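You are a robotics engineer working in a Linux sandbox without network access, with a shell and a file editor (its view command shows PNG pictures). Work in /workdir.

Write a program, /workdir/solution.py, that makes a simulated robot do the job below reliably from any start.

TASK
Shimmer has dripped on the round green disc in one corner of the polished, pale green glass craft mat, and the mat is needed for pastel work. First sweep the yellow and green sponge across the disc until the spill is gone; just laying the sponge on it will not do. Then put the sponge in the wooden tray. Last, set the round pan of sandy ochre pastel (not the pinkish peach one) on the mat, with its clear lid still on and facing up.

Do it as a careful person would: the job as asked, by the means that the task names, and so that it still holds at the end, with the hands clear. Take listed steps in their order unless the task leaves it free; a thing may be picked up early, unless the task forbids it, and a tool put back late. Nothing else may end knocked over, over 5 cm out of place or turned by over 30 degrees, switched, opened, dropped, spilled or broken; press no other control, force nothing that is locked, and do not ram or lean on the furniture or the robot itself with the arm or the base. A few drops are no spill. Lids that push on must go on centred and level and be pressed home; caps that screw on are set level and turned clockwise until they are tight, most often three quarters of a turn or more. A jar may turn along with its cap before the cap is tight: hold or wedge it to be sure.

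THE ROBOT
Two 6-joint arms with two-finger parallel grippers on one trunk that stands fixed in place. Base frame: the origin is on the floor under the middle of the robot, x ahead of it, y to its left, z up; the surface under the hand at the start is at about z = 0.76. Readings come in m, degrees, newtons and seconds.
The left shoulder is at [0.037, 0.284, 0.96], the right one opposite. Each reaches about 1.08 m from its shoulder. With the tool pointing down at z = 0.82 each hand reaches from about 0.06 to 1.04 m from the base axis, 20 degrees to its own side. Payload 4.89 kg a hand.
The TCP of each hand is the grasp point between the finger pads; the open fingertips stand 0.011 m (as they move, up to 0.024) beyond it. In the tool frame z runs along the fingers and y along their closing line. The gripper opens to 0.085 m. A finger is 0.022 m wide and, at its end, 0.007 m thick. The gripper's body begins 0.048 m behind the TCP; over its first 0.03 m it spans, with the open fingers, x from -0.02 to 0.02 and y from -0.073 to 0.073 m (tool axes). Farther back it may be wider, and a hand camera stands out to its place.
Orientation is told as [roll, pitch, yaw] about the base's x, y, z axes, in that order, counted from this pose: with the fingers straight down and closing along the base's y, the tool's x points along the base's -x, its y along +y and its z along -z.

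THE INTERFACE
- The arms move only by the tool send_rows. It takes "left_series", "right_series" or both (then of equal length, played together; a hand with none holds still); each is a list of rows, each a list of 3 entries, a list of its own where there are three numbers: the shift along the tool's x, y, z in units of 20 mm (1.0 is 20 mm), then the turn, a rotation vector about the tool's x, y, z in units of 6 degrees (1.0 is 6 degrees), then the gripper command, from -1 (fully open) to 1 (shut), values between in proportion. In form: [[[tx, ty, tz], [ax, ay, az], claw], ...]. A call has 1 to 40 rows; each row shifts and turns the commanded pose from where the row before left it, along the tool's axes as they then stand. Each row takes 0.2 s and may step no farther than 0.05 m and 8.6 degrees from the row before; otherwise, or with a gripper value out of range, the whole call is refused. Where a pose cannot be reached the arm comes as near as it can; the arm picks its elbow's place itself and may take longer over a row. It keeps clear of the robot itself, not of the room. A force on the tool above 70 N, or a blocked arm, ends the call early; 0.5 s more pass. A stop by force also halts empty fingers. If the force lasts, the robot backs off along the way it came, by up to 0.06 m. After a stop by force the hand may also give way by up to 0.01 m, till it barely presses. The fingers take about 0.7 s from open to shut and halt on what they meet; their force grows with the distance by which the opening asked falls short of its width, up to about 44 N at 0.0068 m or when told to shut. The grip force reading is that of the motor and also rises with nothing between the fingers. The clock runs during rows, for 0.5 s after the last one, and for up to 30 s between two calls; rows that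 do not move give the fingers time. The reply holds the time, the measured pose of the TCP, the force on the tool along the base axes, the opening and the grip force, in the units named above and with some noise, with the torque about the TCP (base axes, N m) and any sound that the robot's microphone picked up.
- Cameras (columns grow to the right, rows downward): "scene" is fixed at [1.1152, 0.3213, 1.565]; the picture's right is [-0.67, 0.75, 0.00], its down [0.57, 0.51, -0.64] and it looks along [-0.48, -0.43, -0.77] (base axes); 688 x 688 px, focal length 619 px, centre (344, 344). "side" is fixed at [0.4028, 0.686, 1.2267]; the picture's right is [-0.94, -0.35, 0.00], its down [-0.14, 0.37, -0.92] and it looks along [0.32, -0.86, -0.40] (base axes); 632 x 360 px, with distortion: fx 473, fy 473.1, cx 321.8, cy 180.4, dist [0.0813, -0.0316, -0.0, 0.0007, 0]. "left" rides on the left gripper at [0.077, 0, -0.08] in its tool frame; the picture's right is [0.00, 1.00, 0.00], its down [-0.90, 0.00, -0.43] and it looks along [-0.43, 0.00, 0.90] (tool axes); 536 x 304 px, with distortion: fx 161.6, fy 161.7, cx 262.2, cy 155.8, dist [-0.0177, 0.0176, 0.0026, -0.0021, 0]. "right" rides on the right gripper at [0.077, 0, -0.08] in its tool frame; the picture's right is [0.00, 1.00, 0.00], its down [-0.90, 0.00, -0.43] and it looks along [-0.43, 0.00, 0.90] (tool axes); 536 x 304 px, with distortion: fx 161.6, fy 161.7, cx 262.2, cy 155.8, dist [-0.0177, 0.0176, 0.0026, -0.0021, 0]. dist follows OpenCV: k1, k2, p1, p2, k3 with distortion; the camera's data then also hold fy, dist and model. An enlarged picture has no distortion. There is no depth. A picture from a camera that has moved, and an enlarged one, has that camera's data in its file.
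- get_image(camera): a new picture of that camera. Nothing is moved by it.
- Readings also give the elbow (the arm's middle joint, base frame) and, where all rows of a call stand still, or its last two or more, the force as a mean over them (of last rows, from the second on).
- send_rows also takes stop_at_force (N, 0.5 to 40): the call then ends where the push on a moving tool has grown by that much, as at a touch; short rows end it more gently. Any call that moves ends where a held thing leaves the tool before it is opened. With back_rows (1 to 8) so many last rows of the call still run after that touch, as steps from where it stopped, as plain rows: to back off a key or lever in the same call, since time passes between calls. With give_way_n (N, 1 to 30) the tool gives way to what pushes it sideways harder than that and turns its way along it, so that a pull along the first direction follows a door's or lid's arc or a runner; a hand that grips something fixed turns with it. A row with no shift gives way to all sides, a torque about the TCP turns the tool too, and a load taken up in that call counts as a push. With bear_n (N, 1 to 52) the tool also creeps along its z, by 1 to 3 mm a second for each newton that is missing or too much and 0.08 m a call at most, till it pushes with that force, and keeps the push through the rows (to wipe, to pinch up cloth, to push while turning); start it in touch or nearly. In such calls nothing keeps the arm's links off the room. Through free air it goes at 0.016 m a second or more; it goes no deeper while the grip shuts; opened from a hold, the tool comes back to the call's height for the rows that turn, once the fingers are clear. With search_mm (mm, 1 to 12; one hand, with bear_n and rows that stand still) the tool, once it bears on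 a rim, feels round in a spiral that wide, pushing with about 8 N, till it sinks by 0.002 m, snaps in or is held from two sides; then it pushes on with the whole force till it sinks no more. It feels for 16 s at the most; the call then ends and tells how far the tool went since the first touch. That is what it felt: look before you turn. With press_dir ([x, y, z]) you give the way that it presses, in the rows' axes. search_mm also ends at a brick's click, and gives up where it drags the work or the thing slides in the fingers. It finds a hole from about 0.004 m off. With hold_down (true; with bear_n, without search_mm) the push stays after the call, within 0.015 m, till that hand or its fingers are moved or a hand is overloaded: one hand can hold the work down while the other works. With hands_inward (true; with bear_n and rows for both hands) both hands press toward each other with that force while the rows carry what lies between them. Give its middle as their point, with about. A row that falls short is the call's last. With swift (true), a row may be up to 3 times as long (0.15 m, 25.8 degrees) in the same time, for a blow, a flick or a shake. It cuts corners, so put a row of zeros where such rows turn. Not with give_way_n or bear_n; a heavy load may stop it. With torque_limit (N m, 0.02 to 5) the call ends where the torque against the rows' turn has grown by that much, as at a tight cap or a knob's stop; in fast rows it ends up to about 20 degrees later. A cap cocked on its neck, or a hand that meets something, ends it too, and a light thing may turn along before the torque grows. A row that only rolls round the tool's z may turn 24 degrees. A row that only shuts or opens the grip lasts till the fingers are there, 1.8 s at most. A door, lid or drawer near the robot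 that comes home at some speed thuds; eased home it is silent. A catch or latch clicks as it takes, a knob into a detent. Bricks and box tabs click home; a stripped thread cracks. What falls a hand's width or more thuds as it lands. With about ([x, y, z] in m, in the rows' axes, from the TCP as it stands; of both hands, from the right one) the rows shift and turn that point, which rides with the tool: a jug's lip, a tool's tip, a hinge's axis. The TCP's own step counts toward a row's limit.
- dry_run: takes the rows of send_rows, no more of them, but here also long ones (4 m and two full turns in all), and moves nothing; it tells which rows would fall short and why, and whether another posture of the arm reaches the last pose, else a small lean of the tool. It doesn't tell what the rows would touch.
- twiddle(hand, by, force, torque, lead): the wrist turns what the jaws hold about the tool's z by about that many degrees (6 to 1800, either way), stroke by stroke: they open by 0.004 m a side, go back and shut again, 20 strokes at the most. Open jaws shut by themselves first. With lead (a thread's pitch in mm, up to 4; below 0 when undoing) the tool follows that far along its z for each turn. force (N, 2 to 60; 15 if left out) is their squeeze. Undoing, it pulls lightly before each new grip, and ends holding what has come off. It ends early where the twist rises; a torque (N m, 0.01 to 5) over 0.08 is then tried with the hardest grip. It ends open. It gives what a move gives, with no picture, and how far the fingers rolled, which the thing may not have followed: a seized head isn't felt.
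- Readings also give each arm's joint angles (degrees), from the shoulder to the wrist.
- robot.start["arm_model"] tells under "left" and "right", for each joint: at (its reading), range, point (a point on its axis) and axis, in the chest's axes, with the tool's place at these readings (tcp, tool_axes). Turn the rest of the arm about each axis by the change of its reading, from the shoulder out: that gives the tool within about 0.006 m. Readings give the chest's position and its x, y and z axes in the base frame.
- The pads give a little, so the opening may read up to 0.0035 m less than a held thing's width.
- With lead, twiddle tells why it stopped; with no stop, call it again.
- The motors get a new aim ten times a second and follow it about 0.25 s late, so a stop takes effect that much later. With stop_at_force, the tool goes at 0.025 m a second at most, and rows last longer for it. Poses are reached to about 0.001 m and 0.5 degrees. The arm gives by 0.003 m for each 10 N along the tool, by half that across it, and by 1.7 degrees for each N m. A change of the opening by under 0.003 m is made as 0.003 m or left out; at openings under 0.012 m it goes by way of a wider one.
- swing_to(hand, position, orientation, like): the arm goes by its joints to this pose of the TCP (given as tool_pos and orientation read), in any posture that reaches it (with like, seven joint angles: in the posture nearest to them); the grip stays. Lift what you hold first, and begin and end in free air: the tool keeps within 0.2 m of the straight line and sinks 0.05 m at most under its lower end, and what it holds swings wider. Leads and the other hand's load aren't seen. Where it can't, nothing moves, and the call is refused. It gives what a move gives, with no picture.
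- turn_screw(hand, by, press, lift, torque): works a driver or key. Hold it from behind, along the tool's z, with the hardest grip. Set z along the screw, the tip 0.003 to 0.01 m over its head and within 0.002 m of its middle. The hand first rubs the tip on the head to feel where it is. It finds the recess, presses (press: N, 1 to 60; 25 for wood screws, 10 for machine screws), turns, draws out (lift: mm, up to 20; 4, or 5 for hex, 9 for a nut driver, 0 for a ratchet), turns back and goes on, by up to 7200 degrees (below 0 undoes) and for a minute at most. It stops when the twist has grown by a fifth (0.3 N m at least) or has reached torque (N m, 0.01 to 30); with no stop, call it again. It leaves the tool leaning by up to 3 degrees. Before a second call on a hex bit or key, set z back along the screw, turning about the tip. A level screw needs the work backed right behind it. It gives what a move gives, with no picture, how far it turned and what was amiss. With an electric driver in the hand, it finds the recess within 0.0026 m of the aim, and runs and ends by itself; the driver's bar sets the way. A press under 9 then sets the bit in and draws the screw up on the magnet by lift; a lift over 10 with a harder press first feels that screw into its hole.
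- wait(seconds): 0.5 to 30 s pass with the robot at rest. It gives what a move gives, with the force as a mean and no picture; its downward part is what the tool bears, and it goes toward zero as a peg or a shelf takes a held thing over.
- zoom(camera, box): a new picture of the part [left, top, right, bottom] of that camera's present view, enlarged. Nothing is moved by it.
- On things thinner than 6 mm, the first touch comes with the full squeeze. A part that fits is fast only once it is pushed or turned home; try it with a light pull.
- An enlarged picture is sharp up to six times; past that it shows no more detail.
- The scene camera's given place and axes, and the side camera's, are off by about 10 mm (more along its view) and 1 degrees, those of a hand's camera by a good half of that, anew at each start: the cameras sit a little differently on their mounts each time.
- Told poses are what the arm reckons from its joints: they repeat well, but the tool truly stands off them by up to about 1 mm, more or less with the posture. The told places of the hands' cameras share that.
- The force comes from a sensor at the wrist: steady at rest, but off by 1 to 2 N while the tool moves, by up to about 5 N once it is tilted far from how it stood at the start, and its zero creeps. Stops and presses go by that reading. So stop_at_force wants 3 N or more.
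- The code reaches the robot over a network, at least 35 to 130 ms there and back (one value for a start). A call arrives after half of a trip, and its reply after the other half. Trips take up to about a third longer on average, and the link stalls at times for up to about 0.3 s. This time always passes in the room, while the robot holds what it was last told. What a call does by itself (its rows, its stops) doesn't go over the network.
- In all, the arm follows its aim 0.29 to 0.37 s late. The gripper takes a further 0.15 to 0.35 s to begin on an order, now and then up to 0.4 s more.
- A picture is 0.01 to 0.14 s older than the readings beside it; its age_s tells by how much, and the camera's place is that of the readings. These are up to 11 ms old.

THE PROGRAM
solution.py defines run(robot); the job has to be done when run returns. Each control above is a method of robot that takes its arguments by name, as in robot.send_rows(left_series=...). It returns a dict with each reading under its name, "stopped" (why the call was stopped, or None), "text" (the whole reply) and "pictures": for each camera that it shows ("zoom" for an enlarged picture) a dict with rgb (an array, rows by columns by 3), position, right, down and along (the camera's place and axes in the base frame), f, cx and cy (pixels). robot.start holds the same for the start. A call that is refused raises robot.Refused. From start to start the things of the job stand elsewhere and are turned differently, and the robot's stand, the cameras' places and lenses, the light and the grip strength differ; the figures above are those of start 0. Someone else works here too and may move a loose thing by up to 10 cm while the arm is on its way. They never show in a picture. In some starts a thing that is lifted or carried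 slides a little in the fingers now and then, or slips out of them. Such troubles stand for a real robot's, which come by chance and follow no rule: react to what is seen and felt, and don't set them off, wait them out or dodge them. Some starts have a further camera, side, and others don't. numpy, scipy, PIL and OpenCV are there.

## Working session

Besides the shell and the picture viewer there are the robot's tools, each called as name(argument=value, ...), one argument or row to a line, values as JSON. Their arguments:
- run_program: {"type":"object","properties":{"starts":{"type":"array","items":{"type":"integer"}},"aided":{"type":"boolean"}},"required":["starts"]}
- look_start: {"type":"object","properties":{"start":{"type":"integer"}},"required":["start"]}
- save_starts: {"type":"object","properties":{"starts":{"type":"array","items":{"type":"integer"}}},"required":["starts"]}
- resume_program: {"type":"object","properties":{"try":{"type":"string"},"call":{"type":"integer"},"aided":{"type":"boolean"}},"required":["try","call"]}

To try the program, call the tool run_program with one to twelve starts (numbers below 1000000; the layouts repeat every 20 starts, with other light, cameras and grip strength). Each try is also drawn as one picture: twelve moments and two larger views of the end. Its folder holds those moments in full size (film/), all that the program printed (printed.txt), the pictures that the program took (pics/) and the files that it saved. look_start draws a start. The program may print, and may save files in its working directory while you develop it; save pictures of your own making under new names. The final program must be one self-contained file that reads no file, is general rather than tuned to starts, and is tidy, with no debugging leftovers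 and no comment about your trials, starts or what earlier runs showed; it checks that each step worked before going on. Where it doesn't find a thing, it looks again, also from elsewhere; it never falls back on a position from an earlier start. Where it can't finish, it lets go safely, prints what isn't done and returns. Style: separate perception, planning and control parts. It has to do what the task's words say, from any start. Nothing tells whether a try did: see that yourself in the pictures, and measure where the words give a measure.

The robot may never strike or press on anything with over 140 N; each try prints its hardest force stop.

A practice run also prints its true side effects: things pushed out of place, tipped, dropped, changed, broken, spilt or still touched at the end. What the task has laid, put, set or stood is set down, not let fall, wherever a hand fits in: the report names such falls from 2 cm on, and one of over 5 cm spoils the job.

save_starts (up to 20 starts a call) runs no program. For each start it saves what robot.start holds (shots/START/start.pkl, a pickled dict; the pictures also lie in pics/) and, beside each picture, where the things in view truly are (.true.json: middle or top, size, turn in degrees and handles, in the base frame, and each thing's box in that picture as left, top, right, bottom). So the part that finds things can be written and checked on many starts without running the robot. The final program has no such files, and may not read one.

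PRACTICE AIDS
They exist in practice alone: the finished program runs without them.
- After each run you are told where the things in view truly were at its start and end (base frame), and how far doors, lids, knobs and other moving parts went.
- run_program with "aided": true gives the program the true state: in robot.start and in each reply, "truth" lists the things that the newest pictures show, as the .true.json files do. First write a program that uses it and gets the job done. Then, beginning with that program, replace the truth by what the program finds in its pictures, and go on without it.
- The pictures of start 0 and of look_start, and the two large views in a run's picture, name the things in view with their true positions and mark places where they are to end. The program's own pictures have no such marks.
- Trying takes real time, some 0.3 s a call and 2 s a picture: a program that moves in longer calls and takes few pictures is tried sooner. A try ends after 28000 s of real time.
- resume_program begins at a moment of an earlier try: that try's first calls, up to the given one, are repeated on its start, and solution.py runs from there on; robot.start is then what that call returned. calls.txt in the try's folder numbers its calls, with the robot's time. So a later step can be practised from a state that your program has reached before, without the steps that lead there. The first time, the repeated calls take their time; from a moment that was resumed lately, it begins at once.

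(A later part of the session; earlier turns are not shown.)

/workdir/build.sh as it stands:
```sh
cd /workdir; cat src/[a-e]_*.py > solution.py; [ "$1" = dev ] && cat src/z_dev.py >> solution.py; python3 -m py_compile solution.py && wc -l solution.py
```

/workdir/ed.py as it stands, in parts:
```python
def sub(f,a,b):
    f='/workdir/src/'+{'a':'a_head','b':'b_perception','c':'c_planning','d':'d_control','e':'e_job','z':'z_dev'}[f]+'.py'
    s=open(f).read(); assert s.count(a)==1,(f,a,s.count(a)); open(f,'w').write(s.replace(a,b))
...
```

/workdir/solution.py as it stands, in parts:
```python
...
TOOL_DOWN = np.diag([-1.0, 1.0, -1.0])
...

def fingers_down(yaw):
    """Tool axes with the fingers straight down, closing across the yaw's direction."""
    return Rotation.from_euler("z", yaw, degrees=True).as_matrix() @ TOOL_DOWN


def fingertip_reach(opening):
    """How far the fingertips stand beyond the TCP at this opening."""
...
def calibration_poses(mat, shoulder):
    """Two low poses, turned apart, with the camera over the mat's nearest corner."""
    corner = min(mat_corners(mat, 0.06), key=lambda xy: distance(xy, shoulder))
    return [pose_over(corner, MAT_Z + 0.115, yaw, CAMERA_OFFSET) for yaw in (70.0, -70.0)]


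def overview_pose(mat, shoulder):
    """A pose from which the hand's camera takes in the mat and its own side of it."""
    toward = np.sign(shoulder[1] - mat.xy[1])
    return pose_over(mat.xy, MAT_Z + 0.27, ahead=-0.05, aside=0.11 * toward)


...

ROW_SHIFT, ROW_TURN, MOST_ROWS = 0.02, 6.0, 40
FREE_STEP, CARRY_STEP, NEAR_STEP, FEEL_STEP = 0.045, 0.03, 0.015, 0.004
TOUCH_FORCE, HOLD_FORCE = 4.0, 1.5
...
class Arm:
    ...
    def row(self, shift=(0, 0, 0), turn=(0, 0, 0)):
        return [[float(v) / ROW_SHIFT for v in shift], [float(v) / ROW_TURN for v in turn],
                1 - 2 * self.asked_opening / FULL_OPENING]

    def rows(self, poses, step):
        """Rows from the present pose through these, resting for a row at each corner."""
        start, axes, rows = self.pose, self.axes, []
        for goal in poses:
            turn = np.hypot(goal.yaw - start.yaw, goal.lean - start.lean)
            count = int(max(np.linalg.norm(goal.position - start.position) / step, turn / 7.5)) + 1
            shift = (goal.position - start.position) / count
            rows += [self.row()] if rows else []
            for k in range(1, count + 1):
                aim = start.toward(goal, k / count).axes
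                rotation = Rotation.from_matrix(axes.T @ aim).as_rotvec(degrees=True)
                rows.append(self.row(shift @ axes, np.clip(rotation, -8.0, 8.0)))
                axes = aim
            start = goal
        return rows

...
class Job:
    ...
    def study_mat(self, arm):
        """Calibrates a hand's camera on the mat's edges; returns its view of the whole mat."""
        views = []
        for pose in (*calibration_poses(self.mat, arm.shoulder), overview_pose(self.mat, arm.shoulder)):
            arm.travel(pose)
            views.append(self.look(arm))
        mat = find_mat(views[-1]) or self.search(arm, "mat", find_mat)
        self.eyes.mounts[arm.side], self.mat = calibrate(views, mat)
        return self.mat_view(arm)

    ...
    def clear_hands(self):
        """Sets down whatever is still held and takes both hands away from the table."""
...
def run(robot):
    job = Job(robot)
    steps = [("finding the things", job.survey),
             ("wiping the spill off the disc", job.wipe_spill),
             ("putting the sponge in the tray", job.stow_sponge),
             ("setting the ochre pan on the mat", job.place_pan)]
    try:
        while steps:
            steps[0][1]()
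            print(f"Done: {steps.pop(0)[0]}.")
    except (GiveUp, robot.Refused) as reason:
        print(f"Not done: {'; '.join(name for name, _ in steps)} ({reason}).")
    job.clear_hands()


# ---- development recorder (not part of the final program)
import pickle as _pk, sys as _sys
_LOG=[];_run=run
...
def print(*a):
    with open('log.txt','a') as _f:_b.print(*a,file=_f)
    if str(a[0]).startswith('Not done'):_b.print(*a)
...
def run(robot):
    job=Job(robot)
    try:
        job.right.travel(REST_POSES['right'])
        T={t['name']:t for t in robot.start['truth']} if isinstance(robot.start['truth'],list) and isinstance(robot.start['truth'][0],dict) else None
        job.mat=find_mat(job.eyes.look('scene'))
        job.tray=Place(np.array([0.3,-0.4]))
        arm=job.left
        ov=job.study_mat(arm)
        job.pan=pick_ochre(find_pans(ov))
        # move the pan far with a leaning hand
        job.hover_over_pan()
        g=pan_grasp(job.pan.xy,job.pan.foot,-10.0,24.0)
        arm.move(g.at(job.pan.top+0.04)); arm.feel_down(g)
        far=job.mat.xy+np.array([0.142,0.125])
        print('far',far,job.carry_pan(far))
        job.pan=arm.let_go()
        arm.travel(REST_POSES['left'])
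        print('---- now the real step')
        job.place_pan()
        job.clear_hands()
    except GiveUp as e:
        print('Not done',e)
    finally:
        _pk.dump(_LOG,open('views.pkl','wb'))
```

run_program(
  starts=[20],
  aided=true,
)

```text
start 20: the program crashed; ended at 2 s after 1 calls; force stops 0; side effects: none; picture: runs/011_start20/film.png
truly, at the start (base frame, m): sponge middle [0.603, 0.069, 0.776]; wooden drying tray top [0.536, -0.431, 0.765], turned -127.0 degrees; ochre pastel pan middle [0.901, 0.227, 0.767], turned -4.0 degrees; glass craft mat middle [0.84, -0.033, 0.762], turned -90.0 degrees; fine red paintbrush middle [0.56, 0.37, 0.762], turned -90.0 degrees; navy card middle [0.74, -0.47, 0.76], turned -4.0 degrees; wooden drying tray middle [0.536, -0.431, 0.771], turned -127.0 degrees; red rubber stamp strip middle [0.827, -0.294, 0.762], turned -99.0 degrees; cloud stencil pack middle [0.822, -0.274, 0.764], turned -81.0 degrees; empty cellophane sleeve middle [0.792, 0.299, 0.76], its own corners [[0.719, 0.324, 0.76], [0.739, 0.242, 0.761], [0.865, 0.273, 0.762], [0.845, 0.356, 0.762]], 100% lying open; ochre pastel lid middle [0.901, 0.227, 0.772], turned -4.0 degrees; blue card offcut middle [0.715, 0.47, 0.76], turned 14.0 degrees; landscape card middle [0.848, -0.088, 0.767], turned -136.0 degrees
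truly, at the end (base frame, m): sponge middle [0.603, 0.069, 0.776]; wooden drying tray top [0.536, -0.431, 0.765], turned -127.0 degrees; ochre pastel pan middle [0.901, 0.227, 0.767], turned -4.0 degrees; glass craft mat middle [0.84, -0.033, 0.762], turned -90.0 degrees; wooden drying tray middle [0.536, -0.431, 0.771], turned -127.0 degrees; fine red paintbrush middle [0.56, 0.37, 0.762], turned -90.0 degrees; empty cellophane sleeve middle [0.792, 0.299, 0.76], its own corners [[0.719, 0.324, 0.76], [0.739, 0.242, 0.761], [0.865, 0.273, 0.762], [0.845, 0.356, 0.762]], 100% lying open; navy card middle [0.74, -0.47, 0.76], turned -4.0 degrees; ochre pastel lid middle [0.901, 0.227, 0.772], turned -4.0 degrees; blue card offcut middle [0.715, 0.47, 0.76], turned 14.0 degrees; landscape card middle [0.848, -0.088, 0.767], turned -136.0 degrees; blue wiping cloth middle [0.7, -0.75, 0.761], its own corners [[0.625, -0.688, 0.761], [0.639, -0.823, 0.761], [0.773, -0.81, 0.761], [0.758, -0.676, 0.761]], 100% lying open
Traceback (most recent call last):
  File "solution.py", line 1211, in run
    job.right.travel(REST_POSES['right'])
    ~~~~~~~~~~~~~~~~^^^^^^^^^^^^^^^^^^^^^
  File "solution.py", line 772, in travel
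    return self.move(*first, pose, step=step)
           ~~~~~~~~~^^^^^^^^^^^^^^^^^^^^^^^^^
  File "solution.py", line 765, in move
    return not self.send(self.rows(poses, step)) and self.is_at(poses[-1])
               ~~~~~~~~~^^^^^^^^^^^^^^^^^^^^^^^^
  File "solution.py", line 1195, in _s
    while 'self' not in f.f_locals or isinstance(f.f_locals['self'],Arm):f=f.f_back
                        ^^^^^^^^^^
AttributeError: 'NoneType' object has no attribute 'f_locals'
```

```bash
cd /workdir && cut -c1-190 $(ls -d runs/*_start20 | tail -1)/log.txt
```

```text
cut: runs/011_start20/log.txt: No such file or directory
```

```bash
cd /workdir && sed -i 's/^    job=Job(robot)$/    job=self=Job(robot)/' solution.py && cp solution.py exp3.py
```

```text
(no output)
```

run_program(
  starts=[20],
  aided=true,
)

```text
start 20: the program ran to its end; ended at 74 s after 50 calls; force stops 0; side effects: none; picture: runs/012_start20/film.png
truly, at the start (base frame, m): sponge middle [0.603, 0.069, 0.776]; wooden drying tray top [0.536, -0.431, 0.765], turned -127.0 degrees; ochre pastel pan middle [0.901, 0.227, 0.767], turned -4.0 degrees; glass craft mat middle [0.84, -0.033, 0.762], turned -90.0 degrees; fine red paintbrush middle [0.56, 0.37, 0.762], turned -90.0 degrees; navy card middle [0.74, -0.47, 0.76], turned -4.0 degrees; wooden drying tray middle [0.536, -0.431, 0.771], turned -127.0 degrees; red rubber stamp strip middle [0.827, -0.294, 0.762], turned -99.0 degrees; cloud stencil pack middle [0.822, -0.274, 0.764], turned -81.0 degrees; empty cellophane sleeve middle [0.792, 0.299, 0.76], its own corners [[0.719, 0.324, 0.76], [0.739, 0.242, 0.761], [0.865, 0.273, 0.762], [0.845, 0.356, 0.762]], 100% lying open; ochre pastel lid middle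 [0.901, 0.227, 0.772], turned -4.0 degrees; blue card offcut middle [0.715, 0.47, 0.76], turned 14.0 degrees; landscape card middle [0.848, -0.088, 0.767], turned -136.0 degrees
truly, at the end (base frame, m): sponge middle [0.603, 0.069, 0.776]; wooden drying tray top [0.536, -0.431, 0.765], turned -127.0 degrees; ochre pastel pan middle [0.888, 0.047, 0.772], turned -4.0 degrees; glass craft mat middle [0.84, -0.033, 0.762], turned -90.0 degrees; wooden drying tray middle [0.536, -0.431, 0.771], turned -127.0 degrees; fine red paintbrush middle [0.56, 0.37, 0.762], turned -90.0 degrees; navy card middle [0.74, -0.47, 0.76], turned -4.0 degrees; blue card offcut middle [0.715, 0.47, 0.76], turned 14.0 degrees; yellow card offcut middle [0.74, 0.61, 0.76], turned 0.0 degrees; blue wiping cloth middle [0.7, -0.75, 0.761], its own corners [[0.625, -0.688, 0.761], [0.639, -0.823, 0.761], [0.773, -0.81, 0.761], [0.758, -0.676, 0.761]], 100% lying open
```

```bash
cd /workdir && cut -c1-190 $(ls -d runs/*_start20 | tail -1)/log.txt
```

```text
t2.0 r run 6 [0.4597, -0.4592, 1.0003] [-0.1, -0.1, 0.1] F [-0.1, 0.3, 0.0] op 0.0851 0.0  
    find_mat (0.8250 -0.0240 y0) view 0
t5.1 l study_mat 10 [0.7325, 0.165, 0.8798] [0.2, 0.0, 70.0] F [0.3, -0.4, -0.2] op 0.0851 0.0  
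t9.9 l study_mat 19 [0.7317, 0.0212, 0.8795] [0.1, 0.0, -70.1] F [0.4, 0.2, -0.1] op 0.0851 0.0  
t12.9 l study_mat 10 [0.7753, 0.086, 1.036] [-0.1, -0.2, -0.1] F [-0.2, 0.0, -0.4] op 0.0851 0.1  
    find_mat (0.8326 -0.0306 y1) view 3
    calibrate [[-0.0008, 0.0042, 0.0021, -0.0069, 0.0014, 0.0028] (0.8408 -0.0316 y0)] view 3
    find_pans [[(0.8980 0.2296 y0) 0.075]] view 4
t15.6 l hover_over_pan 6 [0.8817, 0.2306, 0.8997] [-0.2, 0.1, 0.3] F [0.2, 0.1, 0.1] op 0.0851 0.0  
    find_pans [[(0.9012 0.2283 y0) 0.074] [(0.9937 0.2348 y0) 0.200]] view 6
t17.7 l run 4 [0.896, 0.2294, 0.8172] [0.3, -23.9, -10.2] F [-1.8, 0.3, 1.6] op 0.0851 0.0  
t20.3 l run 9 [0.896, 0.2292, 0.7817] [0.3, -23.9, -10.2] F [-2.0, 0.2, 1.4] op 0.0851 0.0 {'stop_at_force': 4.0} 
t22.1 l carry_pan 2 [0.8959, 0.2292, 0.782] [-0.2, -24.1, -10.0] F [-1.7, 0.5, 2.1] op 0.0625 27.3  
t23.5 l carry_pan 3 [0.8958, 0.2293, 0.8097] [-0.2, -24.1, -10.0] F [-1.8, 0.2, 0.8] op 0.0625 26.9  
t25.9 l carry_pan 8 [0.9777, 0.0948, 0.8087] [0.4, -24.2, -10.2] F [-2.1, 0.3, 1.0] op 0.0625 26.4  
t28.2 l carry_pan 7 [0.9788, 0.0939, 0.7871] [-0.3, -24.1, -10.0] F [-1.9, 0.0, 2.4] op 0.0625 26.7 {'stop_at_force': 4.0} stopped in row 7 (left hand): the force on the tool changed by as m
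far [0.98281935 0.09344189] True
t30.0 l run 2 [0.9788, 0.0939, 0.7871] [-0.2, -24.1, -10.0] F [-1.8, 0.0, 1.5] op 0.0851 0.0  
t31.8 l run 5 [0.978, 0.0943, 0.8498] [0.3, -24.2, -9.7] F [-2.1, 0.4, 1.4] op 0.0851 0.1  
t36.2 l run 18 [0.4823, 0.561, 1.0305] [-0.4, -0.1, -0.2] F [0.0, 0.3, 0.4] op 0.0851 0.0  
---- now the real step
t39.5 l study_mat 12 [0.7474, 0.1592, 0.8776] [0.7, -0.1, 70.1] F [0.6, 0.3, 0.4] op 0.0851 0.0  
t44.3 l study_mat 19 [0.7482, 0.0135, 0.8795] [0.0, -0.1, -70.1] F [0.5, 0.0, 0.4] op 0.0851 0.1  
t47.3 l study_mat 10 [0.7902, 0.0783, 1.0356] [0.2, -0.3, -0.1] F [-0.1, -0.2, 0.4] op 0.0851 0.1  
    find_mat (0.8404 -0.0307 y1) view 9
    calibrate [[0.0003, 0.0, 0.0001, 0.0002, -0.0011, 0.0018] (0.8408 -0.0315 y0)] view 9
    find_pans [[(0.9801 0.0971 y0) 0.066]] view 10
    plan_pan_spot [0.883, 0.0465] view 10
t49.4 l hover_over_pan 5 [0.889, 0.0897, 0.9575] [-0.3, -0.2, 0.3] F [0.1, -0.3, 0.0] op 0.0851 0.0  
    find_pans [[(0.9773 0.0957 y0) 0.066]] view 12
    plan_pan_yaw 0.000 view 12
t52.2 l reach_round_pan 4 [0.9739, 0.096, 0.8117] [0.0, -12.2, 0.0] F [-1.4, 0.1, 0.9] op 0.0851 0.1  
    find_pans [[(0.9783 0.0950 y0) 0.067] [(0.9802 0.2280 y0) 0.195]] view 13
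t54.9 l reach_round_pan 7 [0.9753, 0.0956, 0.786] [0.0, -12.2, 0.0] F [-0.7, 0.0, 1.1] op 0.0851 0.1 {'stop_at_force': 4.0} 
    find_pans [[(0.9793 0.0950 y0) 0.064] [(0.9793 0.2252 y0) 0.182]] view 14
t57.1 l carry_pan 2 [0.9753, 0.0956, 0.7862] [0.1, -12.2, -0.1] F [-0.9, 0.1, 1.5] op 0.062 26.9  
t58.6 l carry_pan 3 [0.9747, 0.0959, 0.8011] [0.0, -12.2, 0.0] F [-1.0, -0.1, -0.2] op 0.062 26.7  
t60.6 l carry_pan 6 [0.8794, 0.0474, 0.8101] [0.0, -12.2, 0.0] F [-0.9, 0.2, 0.5] op 0.062 27.3  
t63.1 l carry_pan 8 [0.8793, 0.0473, 0.7864] [0.1, -12.2, -0.6] F [-1.0, 0.2, 1.7] op 0.062 27.4 {'stop_at_force': 4.0} stopped in row 8 (left hand): the force on the tool changed by as much
t64.9 l place_pan 2 [0.8793, 0.0473, 0.7865] [0.1, -12.2, -0.6] F [-1.2, 0.1, 1.5] op 0.0847 0.2  
t66.8 l place_pan 5 [0.8789, 0.0472, 0.8496] [0.1, -12.2, -0.6] F [-0.6, 0.1, 0.5] op 0.0847 0.0  
t68.6 l hover_over_pan 4 [0.8641, 0.0479, 0.9006] [-0.4, 0.0, 0.1] F [0.1, -0.4, 0.4] op 0.0847 0.0  
    find_pans [[(0.8814 0.0493 y0) 0.063]] view 16
t70.6 l mat_view 4 [0.7915, 0.0785, 1.0337] [0.1, -0.2, 0.1] F [0.3, -0.5, 0.2] op 0.0847 0.1  
    find_mat (0.8323 -0.0312 y1) view 18
t74.4 l clear_hands 13 [0.4801, 0.56, 1.0322] [-0.2, 0.1, 0.0] F [-0.1, -0.5, 0.0] op 0.0847 0.1  
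```

```bash
cd /workdir && cat ed.py && python3 - <<'EOF'
from ed import *
sub('a','''def fingers_down(yaw):
    """Tool axes with the fingers straight down, closing across the yaw's direction."""
    return Rotation.from_euler("z", yaw, degrees=True).as_matrix() @ TOOL_DOWN


''','')
sub('d','''                rotation = Rotation.from_matrix(axes.T @ aim).as_rotvec(degrees=True)
                rows.append(self.row(shift @ axes, np.clip(rotation, -8.0, 8.0)))
                axes = aim
''','''                rotation = Rotation.from_matrix(axes.T @ aim).as_rotvec(degrees=True)
                rotation /= max(1.0, np.linalg.norm(rotation) / MOST_TURN)
                rows.append(self.row(shift @ axes, rotation))
                axes = axes @ Rotation.from_rotvec(rotation, degrees=True).as_matrix()
''')
sub('d','''            count = int(max(np.linalg.norm(goal.position - start.position) / step, turn / 7.5)) + 1
            shift = (goal.position - start.position) / count
''','''            length = np.linalg.norm(goal.position - start.position)
            count = int(max(length / step, turn / TURN_STEP)) + 1
            shift = (goal.position - start.position) / count
''')
sub('d','''ROW_SHIFT, ROW_TURN, MOST_ROWS = 0.02, 6.0, 40
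''','''ROW_SHIFT, ROW_TURN = 0.02, 6.0
MOST_ROWS, MOST_TURN, TURN_STEP = 40, 8.4, 7.5
''')
sub('e','''        for pose in (*calibration_poses(self.mat, arm.shoulder), overview_pose(self.mat, arm.shoulder)):
''','''        overview = overview_pose(self.mat, arm.shoulder)
        for pose in (*calibration_poses(self.mat, arm.shoulder), overview):
''')
sub('e','''    job.clear_hands()
''','''    try:
        job.clear_hands()
    except robot.Refused as reason:
        print(f"Not done: taking the hands clear ({reason}).")
''')
EOF
bash build.sh && awk 'length>100{print FILENAME": "FNR": "length}' solution.py; python3 -m pyflakes solution.py 2>&1 | head; python3 - <<'EOF'
import re
s=open('/workdir/solution.py').read()
names=set(re.findall(r'^\s*def (\w+)',s,re.M))|set(re.findall(r'^class (\w+)',s,re.M))|set(n for l in re.findall(r'^([A-Z_, ]+) =',s,re.M) for n in re.findall(r'\w+',l))
print([n for n in names if len(re.findall(r'\b'+n+r'\b',s))<2])
EOF
bash build.sh dev
```

```text
def sub(f,a,b):
    f='/workdir/src/'+{'a':'a_head','b':'b_perception','c':'c_planning','d':'d_control','e':'e_job','z':'z_dev'}[f]+'.py'
    s=open(f).read(); assert s.count(a)==1,(f,a,s.count(a)); open(f,'w').write(s.replace(a,b))
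def between(f,a,b,new):
    f='/workdir/src/'+{'a':'a_head','b':'b_perception','c':'c_planning','d':'d_control','e':'e_job','z':'z_dev'}[f]+'.py'
    s=open(f).read(); assert s.count(a)==1,(a,s.count(a)); i=s.index(a); j=s.index(b,i+1) if b else len(s); open(f,'w').write(s[:i]+new+s[j:])
1172 solution.py
python3.13: No module named pyflakes
['bearing']
1208 solution.py
```

run_program(
  starts=[1055,20456,317,77018,4259,912340,5561,63002,183,700124,38465,2926],
)

```text
start 1055: the program ran to its end; ended at 98 s after 67 calls; force stops 0; side effects: none; picture: runs/013_start1055/film.png
truly, at the start (base frame, m): sponge middle [0.395, 0.019, 0.776]; wooden drying tray top [0.442, -0.348, 0.765], turned 14.0 degrees; ochre pastel pan middle [0.851, 0.227, 0.767], turned -4.0 degrees; glass craft mat middle [0.79, -0.033, 0.762], turned -90.0 degrees; red rubber stamp strip middle [0.777, -0.294, 0.762], turned -99.0 degrees; cloud stencil pack middle [0.772, -0.274, 0.764], turned -81.0 degrees; navy card middle [0.69, -0.47, 0.76], turned -4.0 degrees; wooden drying tray middle [0.442, -0.348, 0.771], turned 14.0 degrees; fine red paintbrush middle [0.51, 0.37, 0.762], turned -90.0 degrees; empty cellophane sleeve middle [0.742, 0.299, 0.76], its own corners [[0.669, 0.324, 0.76], [0.689, 0.242, 0.761], [0.815, 0.273, 0.762], [0.795, 0.356, 0.762]], 100% lying open; landscape card middle [0.798, -0.088, 0.767], turned -136.0 degrees; ochre pastel lid middle [0.851, 0.227, 0.772], turned -4.0 degrees; small glaze swatch middle [0.933, -0.286, 0.763], turned -62.0 degrees; clear pot lid middle [0.935, -0.283, 0.765], turned 136.0 degrees; clear shimmer pot middle [0.892, -0.108, 0.775], turned -90.0 degrees; blue card offcut middle [0.665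, 0.47, 0.76], turned 14.0 degrees
truly, at the end (base frame, m): sponge middle [0.442, -0.35, 0.781]; wooden drying tray top [0.442, -0.348, 0.765], turned 14.0 degrees; ochre pastel pan middle [0.772, 0.041, 0.772], turned -3.0 degrees; glass craft mat middle [0.79, -0.033, 0.762], turned -90.0 degrees; wooden drying tray middle [0.442, -0.348, 0.771], turned 14.0 degrees; fine red paintbrush middle [0.51, 0.37, 0.762], turned -90.0 degrees; navy card middle [0.69, -0.47, 0.76], turned -4.0 degrees; blue card offcut middle [0.665, 0.47, 0.76], turned 14.0 degrees; yellow card offcut middle [0.69, 0.61, 0.76], turned 0.0 degrees; blue wiping cloth middle [0.65, -0.75, 0.761], its own corners [[0.575, -0.688, 0.761], [0.589, -0.823, 0.761], [0.723, -0.81, 0.761], [0.708, -0.676, 0.761]], 100% lying open; red rubber stamp strip middle [0.777, -0.294, 0.762], turned -99.0 degrees; cloud stencil pack middle [0.772, -0.274, 0.764], turned -81.0 degrees

start 20456: the program ran to its end; ended at 100 s after 67 calls; force stops 0; side effects: none; picture: runs/013_start20456/film.png
truly, at the start (base frame, m): sponge middle [0.499, 0.041, 0.776]; wooden drying tray top [0.42, -0.387, 0.765], turned -72.0 degrees; ochre pastel pan middle [0.801, 0.227, 0.767], turned -4.0 degrees; glass craft mat middle [0.74, -0.033, 0.762], turned -90.0 degrees; navy card middle [0.64, -0.47, 0.76], turned -4.0 degrees; red rubber stamp strip middle [0.727, -0.294, 0.762], turned -99.0 degrees; cloud stencil pack middle [0.722, -0.274, 0.764], turned -81.0 degrees; wooden drying tray middle [0.42, -0.387, 0.771], turned -72.0 degrees; empty cellophane sleeve middle [0.692, 0.299, 0.76], its own corners [[0.619, 0.324, 0.76], [0.639, 0.242, 0.761], [0.765, 0.273, 0.762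], [0.745, 0.356, 0.762]], 100% lying open; fine red paintbrush middle [0.46, 0.37, 0.762], turned -90.0 degrees; small glaze swatch middle [0.883, -0.286, 0.763], turned -62.0 degrees; clear pot lid middle [0.885, -0.283, 0.765], turned 136.0 degrees; ochre pastel lid middle [0.801, 0.227, 0.772], turned -4.0 degrees; heat tool switch middle [0.822, -0.65, 0.819], slid to 0.0 (shut 0.0, open 0.012); landscape card middle [0.748, -0.088, 0.767], turned -136.0 degrees; purple heat tool middle [0.802, -0.65, 0.788], turned 180.0 degrees
truly, at the end (base frame, m): sponge middle [0.419, -0.389, 0.781]; wooden drying tray top [0.42, -0.387, 0.765], turned -72.0 degrees; ochre pastel pan middle [0.722, 0.04, 0.772], turned -3.0 degrees; glass craft mat middle [0.74, -0.033, 0.762], turned -90.0 degrees; wooden drying tray middle [0.42, -0.387, 0.771], turned -72.0 degrees; navy card middle [0.64, -0.47, 0.76], turned -4.0 degrees; blue card offcut middle [0.615, 0.47, 0.76], turned 14.0 degrees; yellow card offcut middle [0.64, 0.61, 0.76], turned 0.0 degrees; fine red paintbrush middle [0.46, 0.37, 0.762], turned -90.0 degrees; red rubber stamp strip middle [0.727, -0.294, 0.762], turned -99.0 degrees; blue wiping cloth middle [0.6, -0.75, 0.761], its own corners [[0.525, -0.688, 0.761], [0.539, -0.823, 0.761], [0.673, -0.81, 0.761], [0.658, -0.676, 0.761]], 100% lying open; cloud stencil pack middle [0.722, -0.274, 0.764], turned -81.0 degrees; empty cellophane sleeve middle [0.692, 0.299, 0.76], its own corners [[0.619, 0.324, 0.76], [0.639, 0.242, 0.761], [0.765, 0.273, 0.762], [0.745, 0.356, 0.762]], 100% lying open; heat tool switch middle [0.822, -0.65, 0.819], slid to 0.0 (shut 0.0, open 0.012)
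truly, parts that move: heat tool switch slides from 0 (shut) to 12 (open) mm: 0 at the start, 0 to 0 on the way, 0 at the end

start 317: the program ran to its end; ended at 99 s after 67 calls; force stops 0; side effects: none; picture: runs/013_start317/film.png
truly, at the start (base frame, m): sponge middle [0.597, 0.067, 0.776]; wooden drying tray top [0.458, -0.275, 0.765], turned 174.0 degrees; ochre pastel pan middle [0.901, 0.177, 0.767], turned -4.0 degrees; glass craft mat middle [0.84, -0.083, 0.762], turned -90.0 degrees; fine red paintbrush middle [0.56, 0.32, 0.762], turned -90.0 degrees; empty cellophane sleeve middle [0.792, 0.249, 0.76], its own corners [[0.719, 0.274, 0.76], [0.739, 0.192, 0.761], [0.865, 0.223, 0.762], [0.845, 0.306, 0.762]], 100% lying open; navy card middle [0.74, -0.52, 0.76], turned -4.0 degrees; red rubber stamp strip middle [0.827, -0.344, 0.762], turned -99.0 degrees; blue card offcut middle [0.715, 0.42, 0.76], turned 14.0 degrees; cloud stencil pack middle [0.822, -0.324, 0.764], turned -81.0 degrees; wooden drying tray middle [0.458, -0.275, 0.771], turned 174.0 degrees; ochre pastel lid middle [0.901, 0.177, 0.772], turned -4.0 degrees; blank card middle [0.94, 0.375, 0.76], turned -2.0 degrees; landscape card middle [0.848, -0.138, 0.767], turned -136.0 degrees; yellow card offcut middle [0.74, 0.56, 0.76], turned 0.0 degrees; peach pastel lid middle [0.992, 0.183, 0.772], turned 13.0 degrees
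truly, at the end (base frame, m): sponge middle [0.459, -0.274, 0.781]; wooden drying tray top [0.458, -0.275, 0.765], turned 174.0 degrees; ochre pastel pan middle [0.823, -0.012, 0.772], turned -4.0 degrees; glass craft mat middle [0.84, -0.083, 0.762], turned -90.0 degrees; wooden drying tray middle [0.458, -0.275, 0.771], turned 174.0 degrees; fine red paintbrush middle [0.56, 0.32, 0.762], turned -90.0 degrees; navy card middle [0.74, -0.52, 0.76], turned -4.0 degrees; yellow card offcut middle [0.74, 0.56, 0.76], turned 0.0 degrees; blue card offcut middle [0.715, 0.42, 0.76], turned 14.0 degrees; red rubber stamp strip middle [0.827, -0.344, 0.762], turned -99.0 degrees

start 77018: the program ran to its end; ended at 98 s after 67 calls; force stops 0; side effects: none; picture: runs/013_start77018/film.png
truly, at the start (base frame, m): sponge middle [0.453, 0.2, 0.776]; wooden drying tray top [0.306, -0.041, 0.765], turned -85.0 degrees; ochre pastel pan middle [0.801, 0.227, 0.767], turned -4.0 degrees; glass craft mat middle [0.74, -0.033, 0.762], turned -90.0 degrees; cloud stencil pack middle [0.722, -0.274, 0.764], turned -81.0 degrees; red rubber stamp strip middle [0.727, -0.294, 0.762], turned -99.0 degrees; fine red paintbrush middle [0.46, 0.37, 0.762], turned -90.0 degrees; empty cellophane sleeve middle [0.692, 0.299, 0.76], its own corners [[0.619, 0.324, 0.76], [0.639, 0.242, 0.761], [0.765, 0.273, 0.762], [0.745, 0.356, 0.762]], 100% lying open; landscape card middle [0.748, -0.088, 0.767], turned -136.0 degrees; navy card middle [0.64, -0.47, 0.76], turned -4.0 degrees; small glaze swatch middle [0.883, -0.286, 0.763], turned -62.0 degrees; clear pot lid middle [0.885, -0.283, 0.765], turned 136.0 degrees; blue card offcut middle [0.615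, 0.47, 0.76], turned 14.0 degrees; clear shimmer pot middle [0.842, -0.108, 0.775], turned -90.0 degrees; ochre pastel lid middle [0.801, 0.227, 0.772], turned -4.0 degrees; shimmer bottle cap middle [1.01, -0.15, 0.83], turned -80.0 degrees
truly, at the end (base frame, m): sponge middle [0.308, -0.039, 0.781]; wooden drying tray top [0.306, -0.041, 0.765], turned -85.0 degrees; ochre pastel pan middle [0.722, 0.041, 0.772], turned -4.0 degrees; glass craft mat middle [0.74, -0.033, 0.762], turned -90.0 degrees; navy card middle [0.64, -0.47, 0.76], turned -4.0 degrees; blue card offcut middle [0.615, 0.47, 0.76], turned 14.0 degrees; yellow card offcut middle [0.64, 0.61, 0.76], turned 0.0 degrees; fine red paintbrush middle [0.46, 0.37, 0.762], turned -90.0 degrees; red rubber stamp strip middle [0.727, -0.294, 0.762], turned -99.0 degrees; blue wiping cloth middle [0.6, -0.75, 0.761], its own corners [[0.525, -0.688, 0.761], [0.539, -0.823, 0.761], [0.673, -0.81, 0.761], [0.658, -0.676, 0.761]], 100% lying open; cloud stencil pack middle [0.722, -0.274, 0.764], turned -81.0 degrees; empty cellophane sleeve middle [0.692, 0.299, 0.76], its own corners [[0.619, 0.324, 0.76], [0.639, 0.242, 0.761], [0.765, 0.273, 0.762], [0.745, 0.356, 0.762]], 100% lying open

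start 4259: the program ran to its end; ended at 105 s after 67 calls; force stops 0; side effects: none; picture: runs/013_start4259/film.png
truly, at the start (base frame, m): sponge middle [0.493, -0.09, 0.776]; wooden drying tray top [0.398, -0.401, 0.765], turned 11.0 degrees; ochre pastel pan middle [0.851, 0.177, 0.767], turned -4.0 degrees; glass craft mat middle [0.79, -0.083, 0.762], turned -90.0 degrees; wooden drying tray middle [0.398, -0.401, 0.771], turned 11.0 degrees; navy card middle [0.69, -0.52, 0.76], turned -4.0 degrees; fine red paintbrush middle [0.51, 0.32, 0.762], turned -90.0 degrees; red rubber stamp strip middle [0.777, -0.344, 0.762], turned -99.0 degrees; cloud stencil pack middle [0.772, -0.324, 0.764], turned -81.0 degrees; empty cellophane sleeve middle [0.742, 0.249, 0.76], its own corners [[0.669, 0.274, 0.76], [0.689, 0.192, 0.761], [0.815, 0.224, 0.762], [0.795, 0.306, 0.762]], 100% lying open; blue card offcut middle [0.665, 0.42, 0.76], turned 14.0 degrees; ochre pastel lid middle [0.851, 0.177, 0.772], turned -4.0 degrees; landscape card middle [0.798, -0.138, 0.767], turned -136.0 degrees
truly, at the end (base frame, m): sponge middle [0.395, -0.402, 0.781]; wooden drying tray top [0.398, -0.401, 0.765], turned 11.0 degrees; ochre pastel pan middle [0.773, -0.01, 0.772], turned -4.0 degrees; glass craft mat middle [0.79, -0.083, 0.762], turned -90.0 degrees; wooden drying tray middle [0.398, -0.401, 0.771], turned 11.0 degrees; navy card middle [0.69, -0.52, 0.76], turned -4.0 degrees; yellow card offcut middle [0.69, 0.56, 0.76], turned 0.0 degrees; blue card offcut middle [0.665, 0.42, 0.76], turned 14.0 degrees; fine red paintbrush middle [0.51, 0.32, 0.762], turned -90.0 degrees; red rubber stamp strip middle [0.777, -0.344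, 0.762], turned -99.0 degrees; cloud stencil pack middle [0.772, -0.324, 0.764], turned -81.0 degrees

start 912340: the program ran to its end; ended at 106 s after 68 calls; force stops 0; side effects: none; picture: runs/013_start912340/film.png
truly, at the start (base frame, m): sponge middle [0.603, 0.069, 0.776]; wooden drying tray top [0.536, -0.431, 0.765], turned -127.0 degrees; ochre pastel pan middle [0.901, 0.227, 0.767], turned -4.0 degrees; glass craft mat middle [0.84, -0.033, 0.762], turned -90.0 degrees; navy card middle [0.74, -0.47, 0.76], turned -4.0 degrees; wooden drying tray middle [0.536, -0.431, 0.771], turned -127.0 degrees; red rubber stamp strip middle [0.827, -0.294, 0.762], turned -99.0 degrees; cloud stencil pack middle [0.822, -0.274, 0.764], turned -81.0 degrees; fine red paintbrush middle [0.56, 0.37, 0.762], turned -90.0 degrees; empty cellophane sleeve middle [0.792, 0.299, 0.76], its own corners [[0.719, 0.324, 0.76], [0.739, 0.242, 0.761], [0.865, 0.273, 0.762], [0.845, 0.356, 0.762]], 100% lying open; ochre pastel lid middle [0.901, 0.227, 0.772], turned -4.0 degrees; heat tool switch middle [0.922, -0.65, 0.819], slid to 0.0 (shut 0.0, open 0.012); blue card offcut middle [0.715, 0.47, 0.76], turned 14.0 degrees; small glaze swatch middle [0.983, -0.286, 0.763], turned -62.0 degrees; clear pot lid middle [0.985, -0.283, 0.765], turned 136.0 degrees; purple heat tool middle [0.902, -0.65, 0.788], turned 180.0 degrees
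truly, at the end (base frame, m): sponge middle [0.534, -0.43, 0.781]; wooden drying tray top [0.536, -0.431, 0.765], turned -127.0 degrees; ochre pastel pan middle [0.823, 0.039, 0.772], turned -4.0 degrees; glass craft mat middle [0.84, -0.033, 0.762], turned -90.0 degrees; wooden drying tray middle [0.536, -0.431, 0.771], turned -127.0 degrees; fine red paintbrush middle [0.56, 0.37, 0.762], turned -90.0 degrees; navy card middle [0.74, -0.47, 0.76], turned -4.0 degrees; blue card offcut middle [0.715, 0.47, 0.76], turned 14.0 degrees; yellow card offcut middle [0.74, 0.61, 0.76], turned 0.0 degrees; blue wiping cloth middle [0.7, -0.75, 0.761], its own corners [[0.625, -0.688, 0.761], [0.639, -0.823, 0.761], [0.773, -0.81, 0.761], [0.758, -0.676, 0.761]], 100% lying open
truly, parts that move: heat tool switch slides from 0 (shut) to 12 (open) mm: 0 at the start, 0 to 0 on the way, 0 at the end

start 5561: the program ran to its end; ended at 96 s after 67 calls; force stops 0; side effects: none; picture: runs/013_start5561/film.png
truly, at the start (base frame, m): sponge middle [0.458, 0.215, 0.776]; wooden drying tray top [0.39, -0.319, 0.765], turned -36.0 degrees; ochre pastel pan middle [0.851, 0.277, 0.767], turned -4.0 degrees; glass craft mat middle [0.79, 0.017, 0.762], turned -90.0 degrees; navy card middle [0.69, -0.42, 0.76], turned -4.0 degrees; red rubber stamp strip middle [0.777, -0.244, 0.762], turned -99.0 degrees; cloud stencil pack middle [0.772, -0.224, 0.764], turned -81.0 degrees; empty cellophane sleeve middle [0.742, 0.349, 0.76], its own corners [[0.669, 0.374, 0.76], [0.689, 0.292, 0.761], [0.815, 0.323, 0.762], [0.795, 0.406, 0.762]], 100% lying open; fine red paintbrush middle [0.51, 0.42, 0.762], turned -90.0 degrees; wooden drying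 tray middle [0.39, -0.319, 0.771], turned -36.0 degrees; blue card offcut middle [0.665, 0.52, 0.76], turned 14.0 degrees; ochre pastel lid middle [0.851, 0.277, 0.772], turned -4.0 degrees; small glaze swatch middle [0.933, -0.236, 0.763], turned -62.0 degrees; clear pot lid middle [0.935, -0.233, 0.765], turned 136.0 degrees; heat tool switch middle [0.872, -0.6, 0.819], slid to 0.0 (shut 0.0, open 0.012); purple heat tool middle [0.852, -0.6, 0.788], turned 180.0 degrees
truly, at the end (base frame, m): sponge middle [0.389, -0.32, 0.781]; wooden drying tray top [0.39, -0.319, 0.765], turned -36.0 degrees; ochre pastel pan middle [0.769, 0.084, 0.772], turned -4.0 degrees; glass craft mat middle [0.79, 0.017, 0.762], turned -90.0 degrees; wooden drying tray middle [0.39, -0.319, 0.771], turned -36.0 degrees; fine red paintbrush middle [0.51, 0.42, 0.762], turned -90.0 degrees; blue card offcut middle [0.665, 0.52, 0.76], turned 14.0 degrees; navy card middle [0.69, -0.42, 0.76], turned -4.0 degrees; yellow card offcut middle [0.69, 0.66, 0.76], turned 0.0 degrees; blue wiping cloth middle [0.65, -0.7, 0.761], its own corners [[0.575, -0.638, 0.761], [0.589, -0.773, 0.761], [0.723, -0.76, 0.761], [0.708, -0.626, 0.761]], 100% lying open; empty cellophane sleeve middle [0.742, 0.349, 0.76], its own corners [[0.669, 0.374, 0.76], [0.689, 0.292, 0.761], [0.815, 0.323, 0.762], [0.795, 0.406, 0.762]], 100% lying open; red rubber stamp strip middle [0.777, -0.244, 0.762], turned -99.0 degrees
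truly, parts that move: heat tool switch slides from 0 (shut) to 12 (open) mm: 0 at the start, 0 to 0 on the way, 0 at the end

start 63002: the program ran to its end; ended at 101 s after 67 calls; force stops 0; side effects: none; picture: runs/013_start63002/film.png
truly, at the start (base frame, m): sponge middle [0.452, 0.128, 0.776]; wooden drying tray top [0.483, -0.299, 0.765], turned 103.0 degrees; ochre pastel pan middle [0.901, 0.177, 0.767], turned -4.0 degrees; glass craft mat middle [0.84, -0.083, 0.762], turned -90.0 degrees; fine red paintbrush middle [0.56, 0.32, 0.762], turned -90.0 degrees; empty cellophane sleeve middle [0.792, 0.249, 0.76], its own corners [[0.719, 0.274, 0.76], [0.739, 0.192, 0.761], [0.865, 0.223, 0.762], [0.845, 0.306, 0.762]], 100% lying open; blue card offcut middle [0.715, 0.42, 0.76], turned 14.0 degrees; wooden drying tray middle [0.483, -0.299, 0.771], turned 103.0 degrees; ochre pastel lid middle [0.901, 0.177, 0.772], turned -4.0 degrees; red rubber stamp strip middle [0.827, -0.344, 0.762], turned -99.0 degrees; cloud stencil pack middle [0.822, -0.324, 0.764], turned -81.0 degrees; navy card middle [0.74, -0.52, 0.76], turned -4.0 degrees; blank card middle [0.94, 0.375, 0.76], turned -2.0 degrees; yellow card offcut middle [0.74, 0.56, 0.76], turned 0.0 degrees; landscape card middle [0.848, -0.138, 0.767], turned -136.0 degrees; peach pastel lid middle [0.992, 0.183, 0.772], turned 13.0 degrees
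truly, at the end (base frame, m): sponge middle [0.483, -0.299, 0.781]; wooden drying tray top [0.483, -0.299, 0.765], turned 103.0 degrees; ochre pastel pan middle [0.824, -0.012, 0.772], turned -4.0 degrees; glass craft mat middle [0.84, -0.083, 0.762], turned -90.0 degrees; wooden drying tray middle [0.483, -0.299, 0.771], turned 103.0 degrees; fine red paintbrush middle [0.56, 0.32, 0.762], turned -90.0 degrees; navy card middle [0.74, -0.52, 0.76], turned -4.0 degrees; yellow card offcut middle [0.74, 0.56, 0.76], turned 0.0 degrees; blue card offcut middle [0.715, 0.42, 0.76], turned 14.0 degrees; red rubber stamp strip middle [0.827, -0.344, 0.762], turned -99.0 degrees

start 183: the program ran to its end; ended at 97 s after 67 calls; force stops 0; side effects: none; picture: runs/013_start183/film.png
truly, at the start (base frame, m): sponge middle [0.356, -0.037, 0.776]; wooden drying tray top [0.383, -0.285, 0.765], turned 162.0 degrees; ochre pastel pan middle [0.851, 0.227, 0.767], turned -4.0 degrees; glass craft mat middle [0.79, -0.033, 0.762], turned -90.0 degrees; navy card middle [0.69, -0.47, 0.76], turned -4.0 degrees; red rubber stamp strip middle [0.777, -0.294, 0.762], turned -99.0 degrees; cloud stencil pack middle [0.772, -0.274, 0.764], turned -81.0 degrees; empty cellophane sleeve middle [0.742, 0.299, 0.76], its own corners [[0.669, 0.324, 0.76], [0.689, 0.242, 0.761], [0.815, 0.273, 0.762], [0.795, 0.356, 0.762]], 100% lying open; heat tool switch middle [0.872, -0.65, 0.819], slid to 0.0 (shut 0.0, open 0.012); purple heat tool middle [0.852, -0.65, 0.788], turned 180.0 degrees; small glaze swatch middle [0.933, -0.286, 0.763], turned -62.0 degrees; clear pot lid middle [0.935, -0.283, 0.765], turned 136.0 degrees; fine red paintbrush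 middle [0.51, 0.37, 0.762], turned -90.0 degrees; ochre pastel lid middle [0.851, 0.227, 0.772], turned -4.0 degrees; wooden drying tray middle [0.383, -0.285, 0.771], turned 162.0 degrees; blue card offcut middle [0.665, 0.47, 0.76], turned 14.0 degrees
truly, at the end (base frame, m): sponge middle [0.383, -0.286, 0.781]; wooden drying tray top [0.383, -0.285, 0.765], turned 162.0 degrees; ochre pastel pan middle [0.775, 0.038, 0.772], turned 0.0 degrees; glass craft mat middle [0.79, -0.033, 0.762], turned -90.0 degrees; wooden drying tray middle [0.383, -0.285, 0.771], turned 162.0 degrees; fine red paintbrush middle [0.51, 0.37, 0.762], turned -90.0 degrees; navy card middle [0.69, -0.47, 0.76], turned -4.0 degrees; blue card offcut middle [0.665, 0.47, 0.76], turned 14.0 degrees; yellow card offcut middle [0.69, 0.61, 0.76], turned 0.0 degrees; blue wiping cloth middle [0.65, -0.75, 0.761], its own corners [[0.575, -0.688, 0.761], [0.589, -0.823, 0.761], [0.723, -0.81, 0.761], [0.708, -0.676, 0.761]], 100% lying open; red rubber stamp strip middle [0.777, -0.294, 0.762], turned -99.0 degrees; cloud stencil pack middle [0.772, -0.274, 0.764], turned -81.0 degrees
truly, parts that move: heat tool switch slides from 0 (shut) to 12 (open) mm: 0 at the start, 0 to 0 on the way, 0 at the end

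start 700124: the program ran to its end; ended at 94 s after 67 calls; force stops 0; side effects: none; picture: runs/013_start700124/film.png
truly, at the start (base frame, m): sponge middle [0.3, -0.07, 0.776]; wooden drying tray top [0.461, -0.033, 0.765], turned -79.0 degrees; ochre pastel pan middle [0.801, 0.177, 0.767], turned -4.0 degrees; glass craft mat middle [0.74, -0.083, 0.762], turned -90.0 degrees; empty cellophane sleeve middle [0.692, 0.249, 0.76], its own corners [[0.619, 0.274, 0.76], [0.639, 0.192, 0.761], [0.765, 0.223, 0.762], [0.745, 0.306, 0.762]], 100% lying open; red rubber stamp strip middle [0.727, -0.344, 0.762], turned -99.0 degrees; cloud stencil pack middle [0.722, -0.324, 0.764], turned -81.0 degrees; ochre pastel lid middle [0.801, 0.177, 0.772], turned -4.0 degrees; fine red paintbrush middle [0.46, 0.32, 0.762], turned -90.0 degrees; navy card middle [0.64, -0.52, 0.76], turned -4.0 degrees; blue card offcut middle [0.615, 0.42, 0.76], turned 14.0 degrees; wooden drying tray middle [0.461, -0.033, 0.771], turned -79.0 degrees; landscape card middle [0.748, -0.138, 0.767], turned -136.0 degrees; peach pastel lid middle [0.892, 0.183, 0.772], turned 13.0 degrees; peach pastel pan middle [0.892, 0.183, 0.767], turned 13.0 degrees; blank card middle [0.84, 0.375, 0.76], turned -2.0 degrees
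truly, at the end (base frame, m): sponge middle [0.461, -0.033, 0.781]; wooden drying tray top [0.461, -0.033, 0.765], turned -79.0 degrees; ochre pastel pan middle [0.722, -0.011, 0.772], turned -4.0 degrees; glass craft mat middle [0.74, -0.083, 0.762], turned -90.0 degrees; navy card middle [0.64, -0.52, 0.76], turned -4.0 degrees; yellow card offcut middle [0.64, 0.56, 0.76], turned 0.0 degrees; blue card offcut middle [0.615, 0.42, 0.76], turned 14.0 degrees; fine red paintbrush middle [0.46, 0.32, 0.762], turned -90.0 degrees; red rubber stamp strip middle [0.727, -0.344, 0.762], turned -99.0 degrees; cloud stencil pack middle [0.722, -0.324, 0.764], turned -81.0 degrees; blue wiping cloth middle [0.6, -0.8, 0.761], its own corners [[0.525, -0.738, 0.761], [0.539, -0.873, 0.761], [0.673, -0.86, 0.761], [0.658, -0.726, 0.761]], 100% lying open

start 38465: the program ran to its end; ended at 101 s after 67 calls; force stops 0; side effects: none; picture: runs/013_start38465/film.png
truly, at the start (base frame, m): sponge middle [0.37, -0.038, 0.776]; wooden drying tray top [0.359, -0.206, 0.765], turned 18.0 degrees; ochre pastel pan middle [0.801, 0.177, 0.767], turned -4.0 degrees; glass craft mat middle [0.74, -0.083, 0.762], turned -90.0 degrees; fine red paintbrush middle [0.46, 0.32, 0.762], turned -90.0 degrees; empty cellophane sleeve middle [0.692, 0.249, 0.76], its own corners [[0.619, 0.274, 0.76], [0.639, 0.192, 0.761], [0.765, 0.223, 0.762], [0.745, 0.306, 0.762]], 100% lying open; red rubber stamp strip middle [0.727, -0.344, 0.762], turned -99.0 degrees; ochre pastel lid middle [0.801, 0.177, 0.772], turned -4.0 degrees; cloud stencil pack middle [0.722, -0.324, 0.764], turned -81.0 degrees; navy card middle [0.64, -0.52, 0.76], turned -4.0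 degrees; blue card offcut middle [0.615, 0.42, 0.76], turned 14.0 degrees; wooden drying tray middle [0.359, -0.206, 0.771], turned 18.0 degrees; landscape card middle [0.748, -0.138, 0.767], turned -136.0 degrees; peach pastel lid middle [0.892, 0.183, 0.772], turned 13.0 degrees; peach pastel pan middle [0.892, 0.183, 0.767], turned 13.0 degrees
truly, at the end (base frame, m): sponge middle [0.36, -0.206, 0.781]; wooden drying tray top [0.359, -0.206, 0.765], turned 18.0 degrees; ochre pastel pan middle [0.723, -0.011, 0.772], turned -4.0 degrees; glass craft mat middle [0.74, -0.083, 0.762], turned -90.0 degrees; navy card middle [0.64, -0.52, 0.76], turned -4.0 degrees; yellow card offcut middle [0.64, 0.56, 0.76], turned 0.0 degrees; blue card offcut middle [0.615, 0.42, 0.76], turned 14.0 degrees; fine red paintbrush middle [0.46, 0.32, 0.762], turned -90.0 degrees; wooden drying tray middle [0.359, -0.206, 0.771], turned 18.0 degrees; red rubber stamp strip middle [0.727, -0.344, 0.762], turned -99.0 degrees; cloud stencil pack middle [0.722, -0.324, 0.764], turned -81.0 degrees; blue wiping cloth middle [0.6, -0.8, 0.761], its own corners [[0.525, -0.738, 0.761], [0.539, -0.873, 0.761], [0.673, -0.86, 0.761], [0.658, -0.726, 0.761]], 100% lying open

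start 2926: the program ran to its end; ended at 99 s after 67 calls; force stops 0; side effects: none; picture: runs/013_start2926/film.png
truly, at the start (base frame, m): sponge middle [0.612, -0.056, 0.776]; wooden drying tray top [0.453, -0.213, 0.765], turned -177.0 degrees; ochre pastel pan middle [0.901, 0.177, 0.767], turned -4.0 degrees; glass craft mat middle [0.84, -0.083, 0.762], turned -90.0 degrees; fine red paintbrush middle [0.56, 0.32, 0.762], turned -90.0 degrees; wooden drying tray middle [0.453, -0.213, 0.771], turned -177.0 degrees; empty cellophane sleeve middle [0.792, 0.249, 0.76], its own corners [[0.719, 0.274, 0.76], [0.739, 0.192, 0.761], [0.865, 0.223, 0.762], [0.845, 0.306, 0.762]], 100% lying open; red rubber stamp strip middle [0.827, -0.344, 0.762], turned -99.0 degrees; cloud stencil pack middle [0.822, -0.324, 0.764], turned -81.0 degrees; navy card middle [0.74, -0.52, 0.76], turned -4.0 degrees; blue card offcut middle [0.715, 0.42, 0.76], turned 14.0 degrees; ochre pastel lid middle [0.901, 0.177, 0.772], turned -4.0 degrees
truly, at the end (base frame, m): sponge middle [0.453, -0.214, 0.781]; wooden drying tray top [0.453, -0.213, 0.765], turned -177.0 degrees; ochre pastel pan middle [0.824, -0.01, 0.772], turned -4.0 degrees; glass craft mat middle [0.84, -0.083, 0.762], turned -90.0 degrees; wooden drying tray middle [0.453, -0.213, 0.771], turned -177.0 degrees; fine red paintbrush middle [0.56, 0.32, 0.762], turned -90.0 degrees; yellow card offcut middle [0.74, 0.56, 0.76], turned 0.0 degrees; navy card middle [0.74, -0.52, 0.76], turned -4.0 degrees; blue card offcut middle [0.715, 0.42, 0.76], turned 14.0 degrees; red rubber stamp strip middle [0.827, -0.344, 0.762], turned -99.0 degrees
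```

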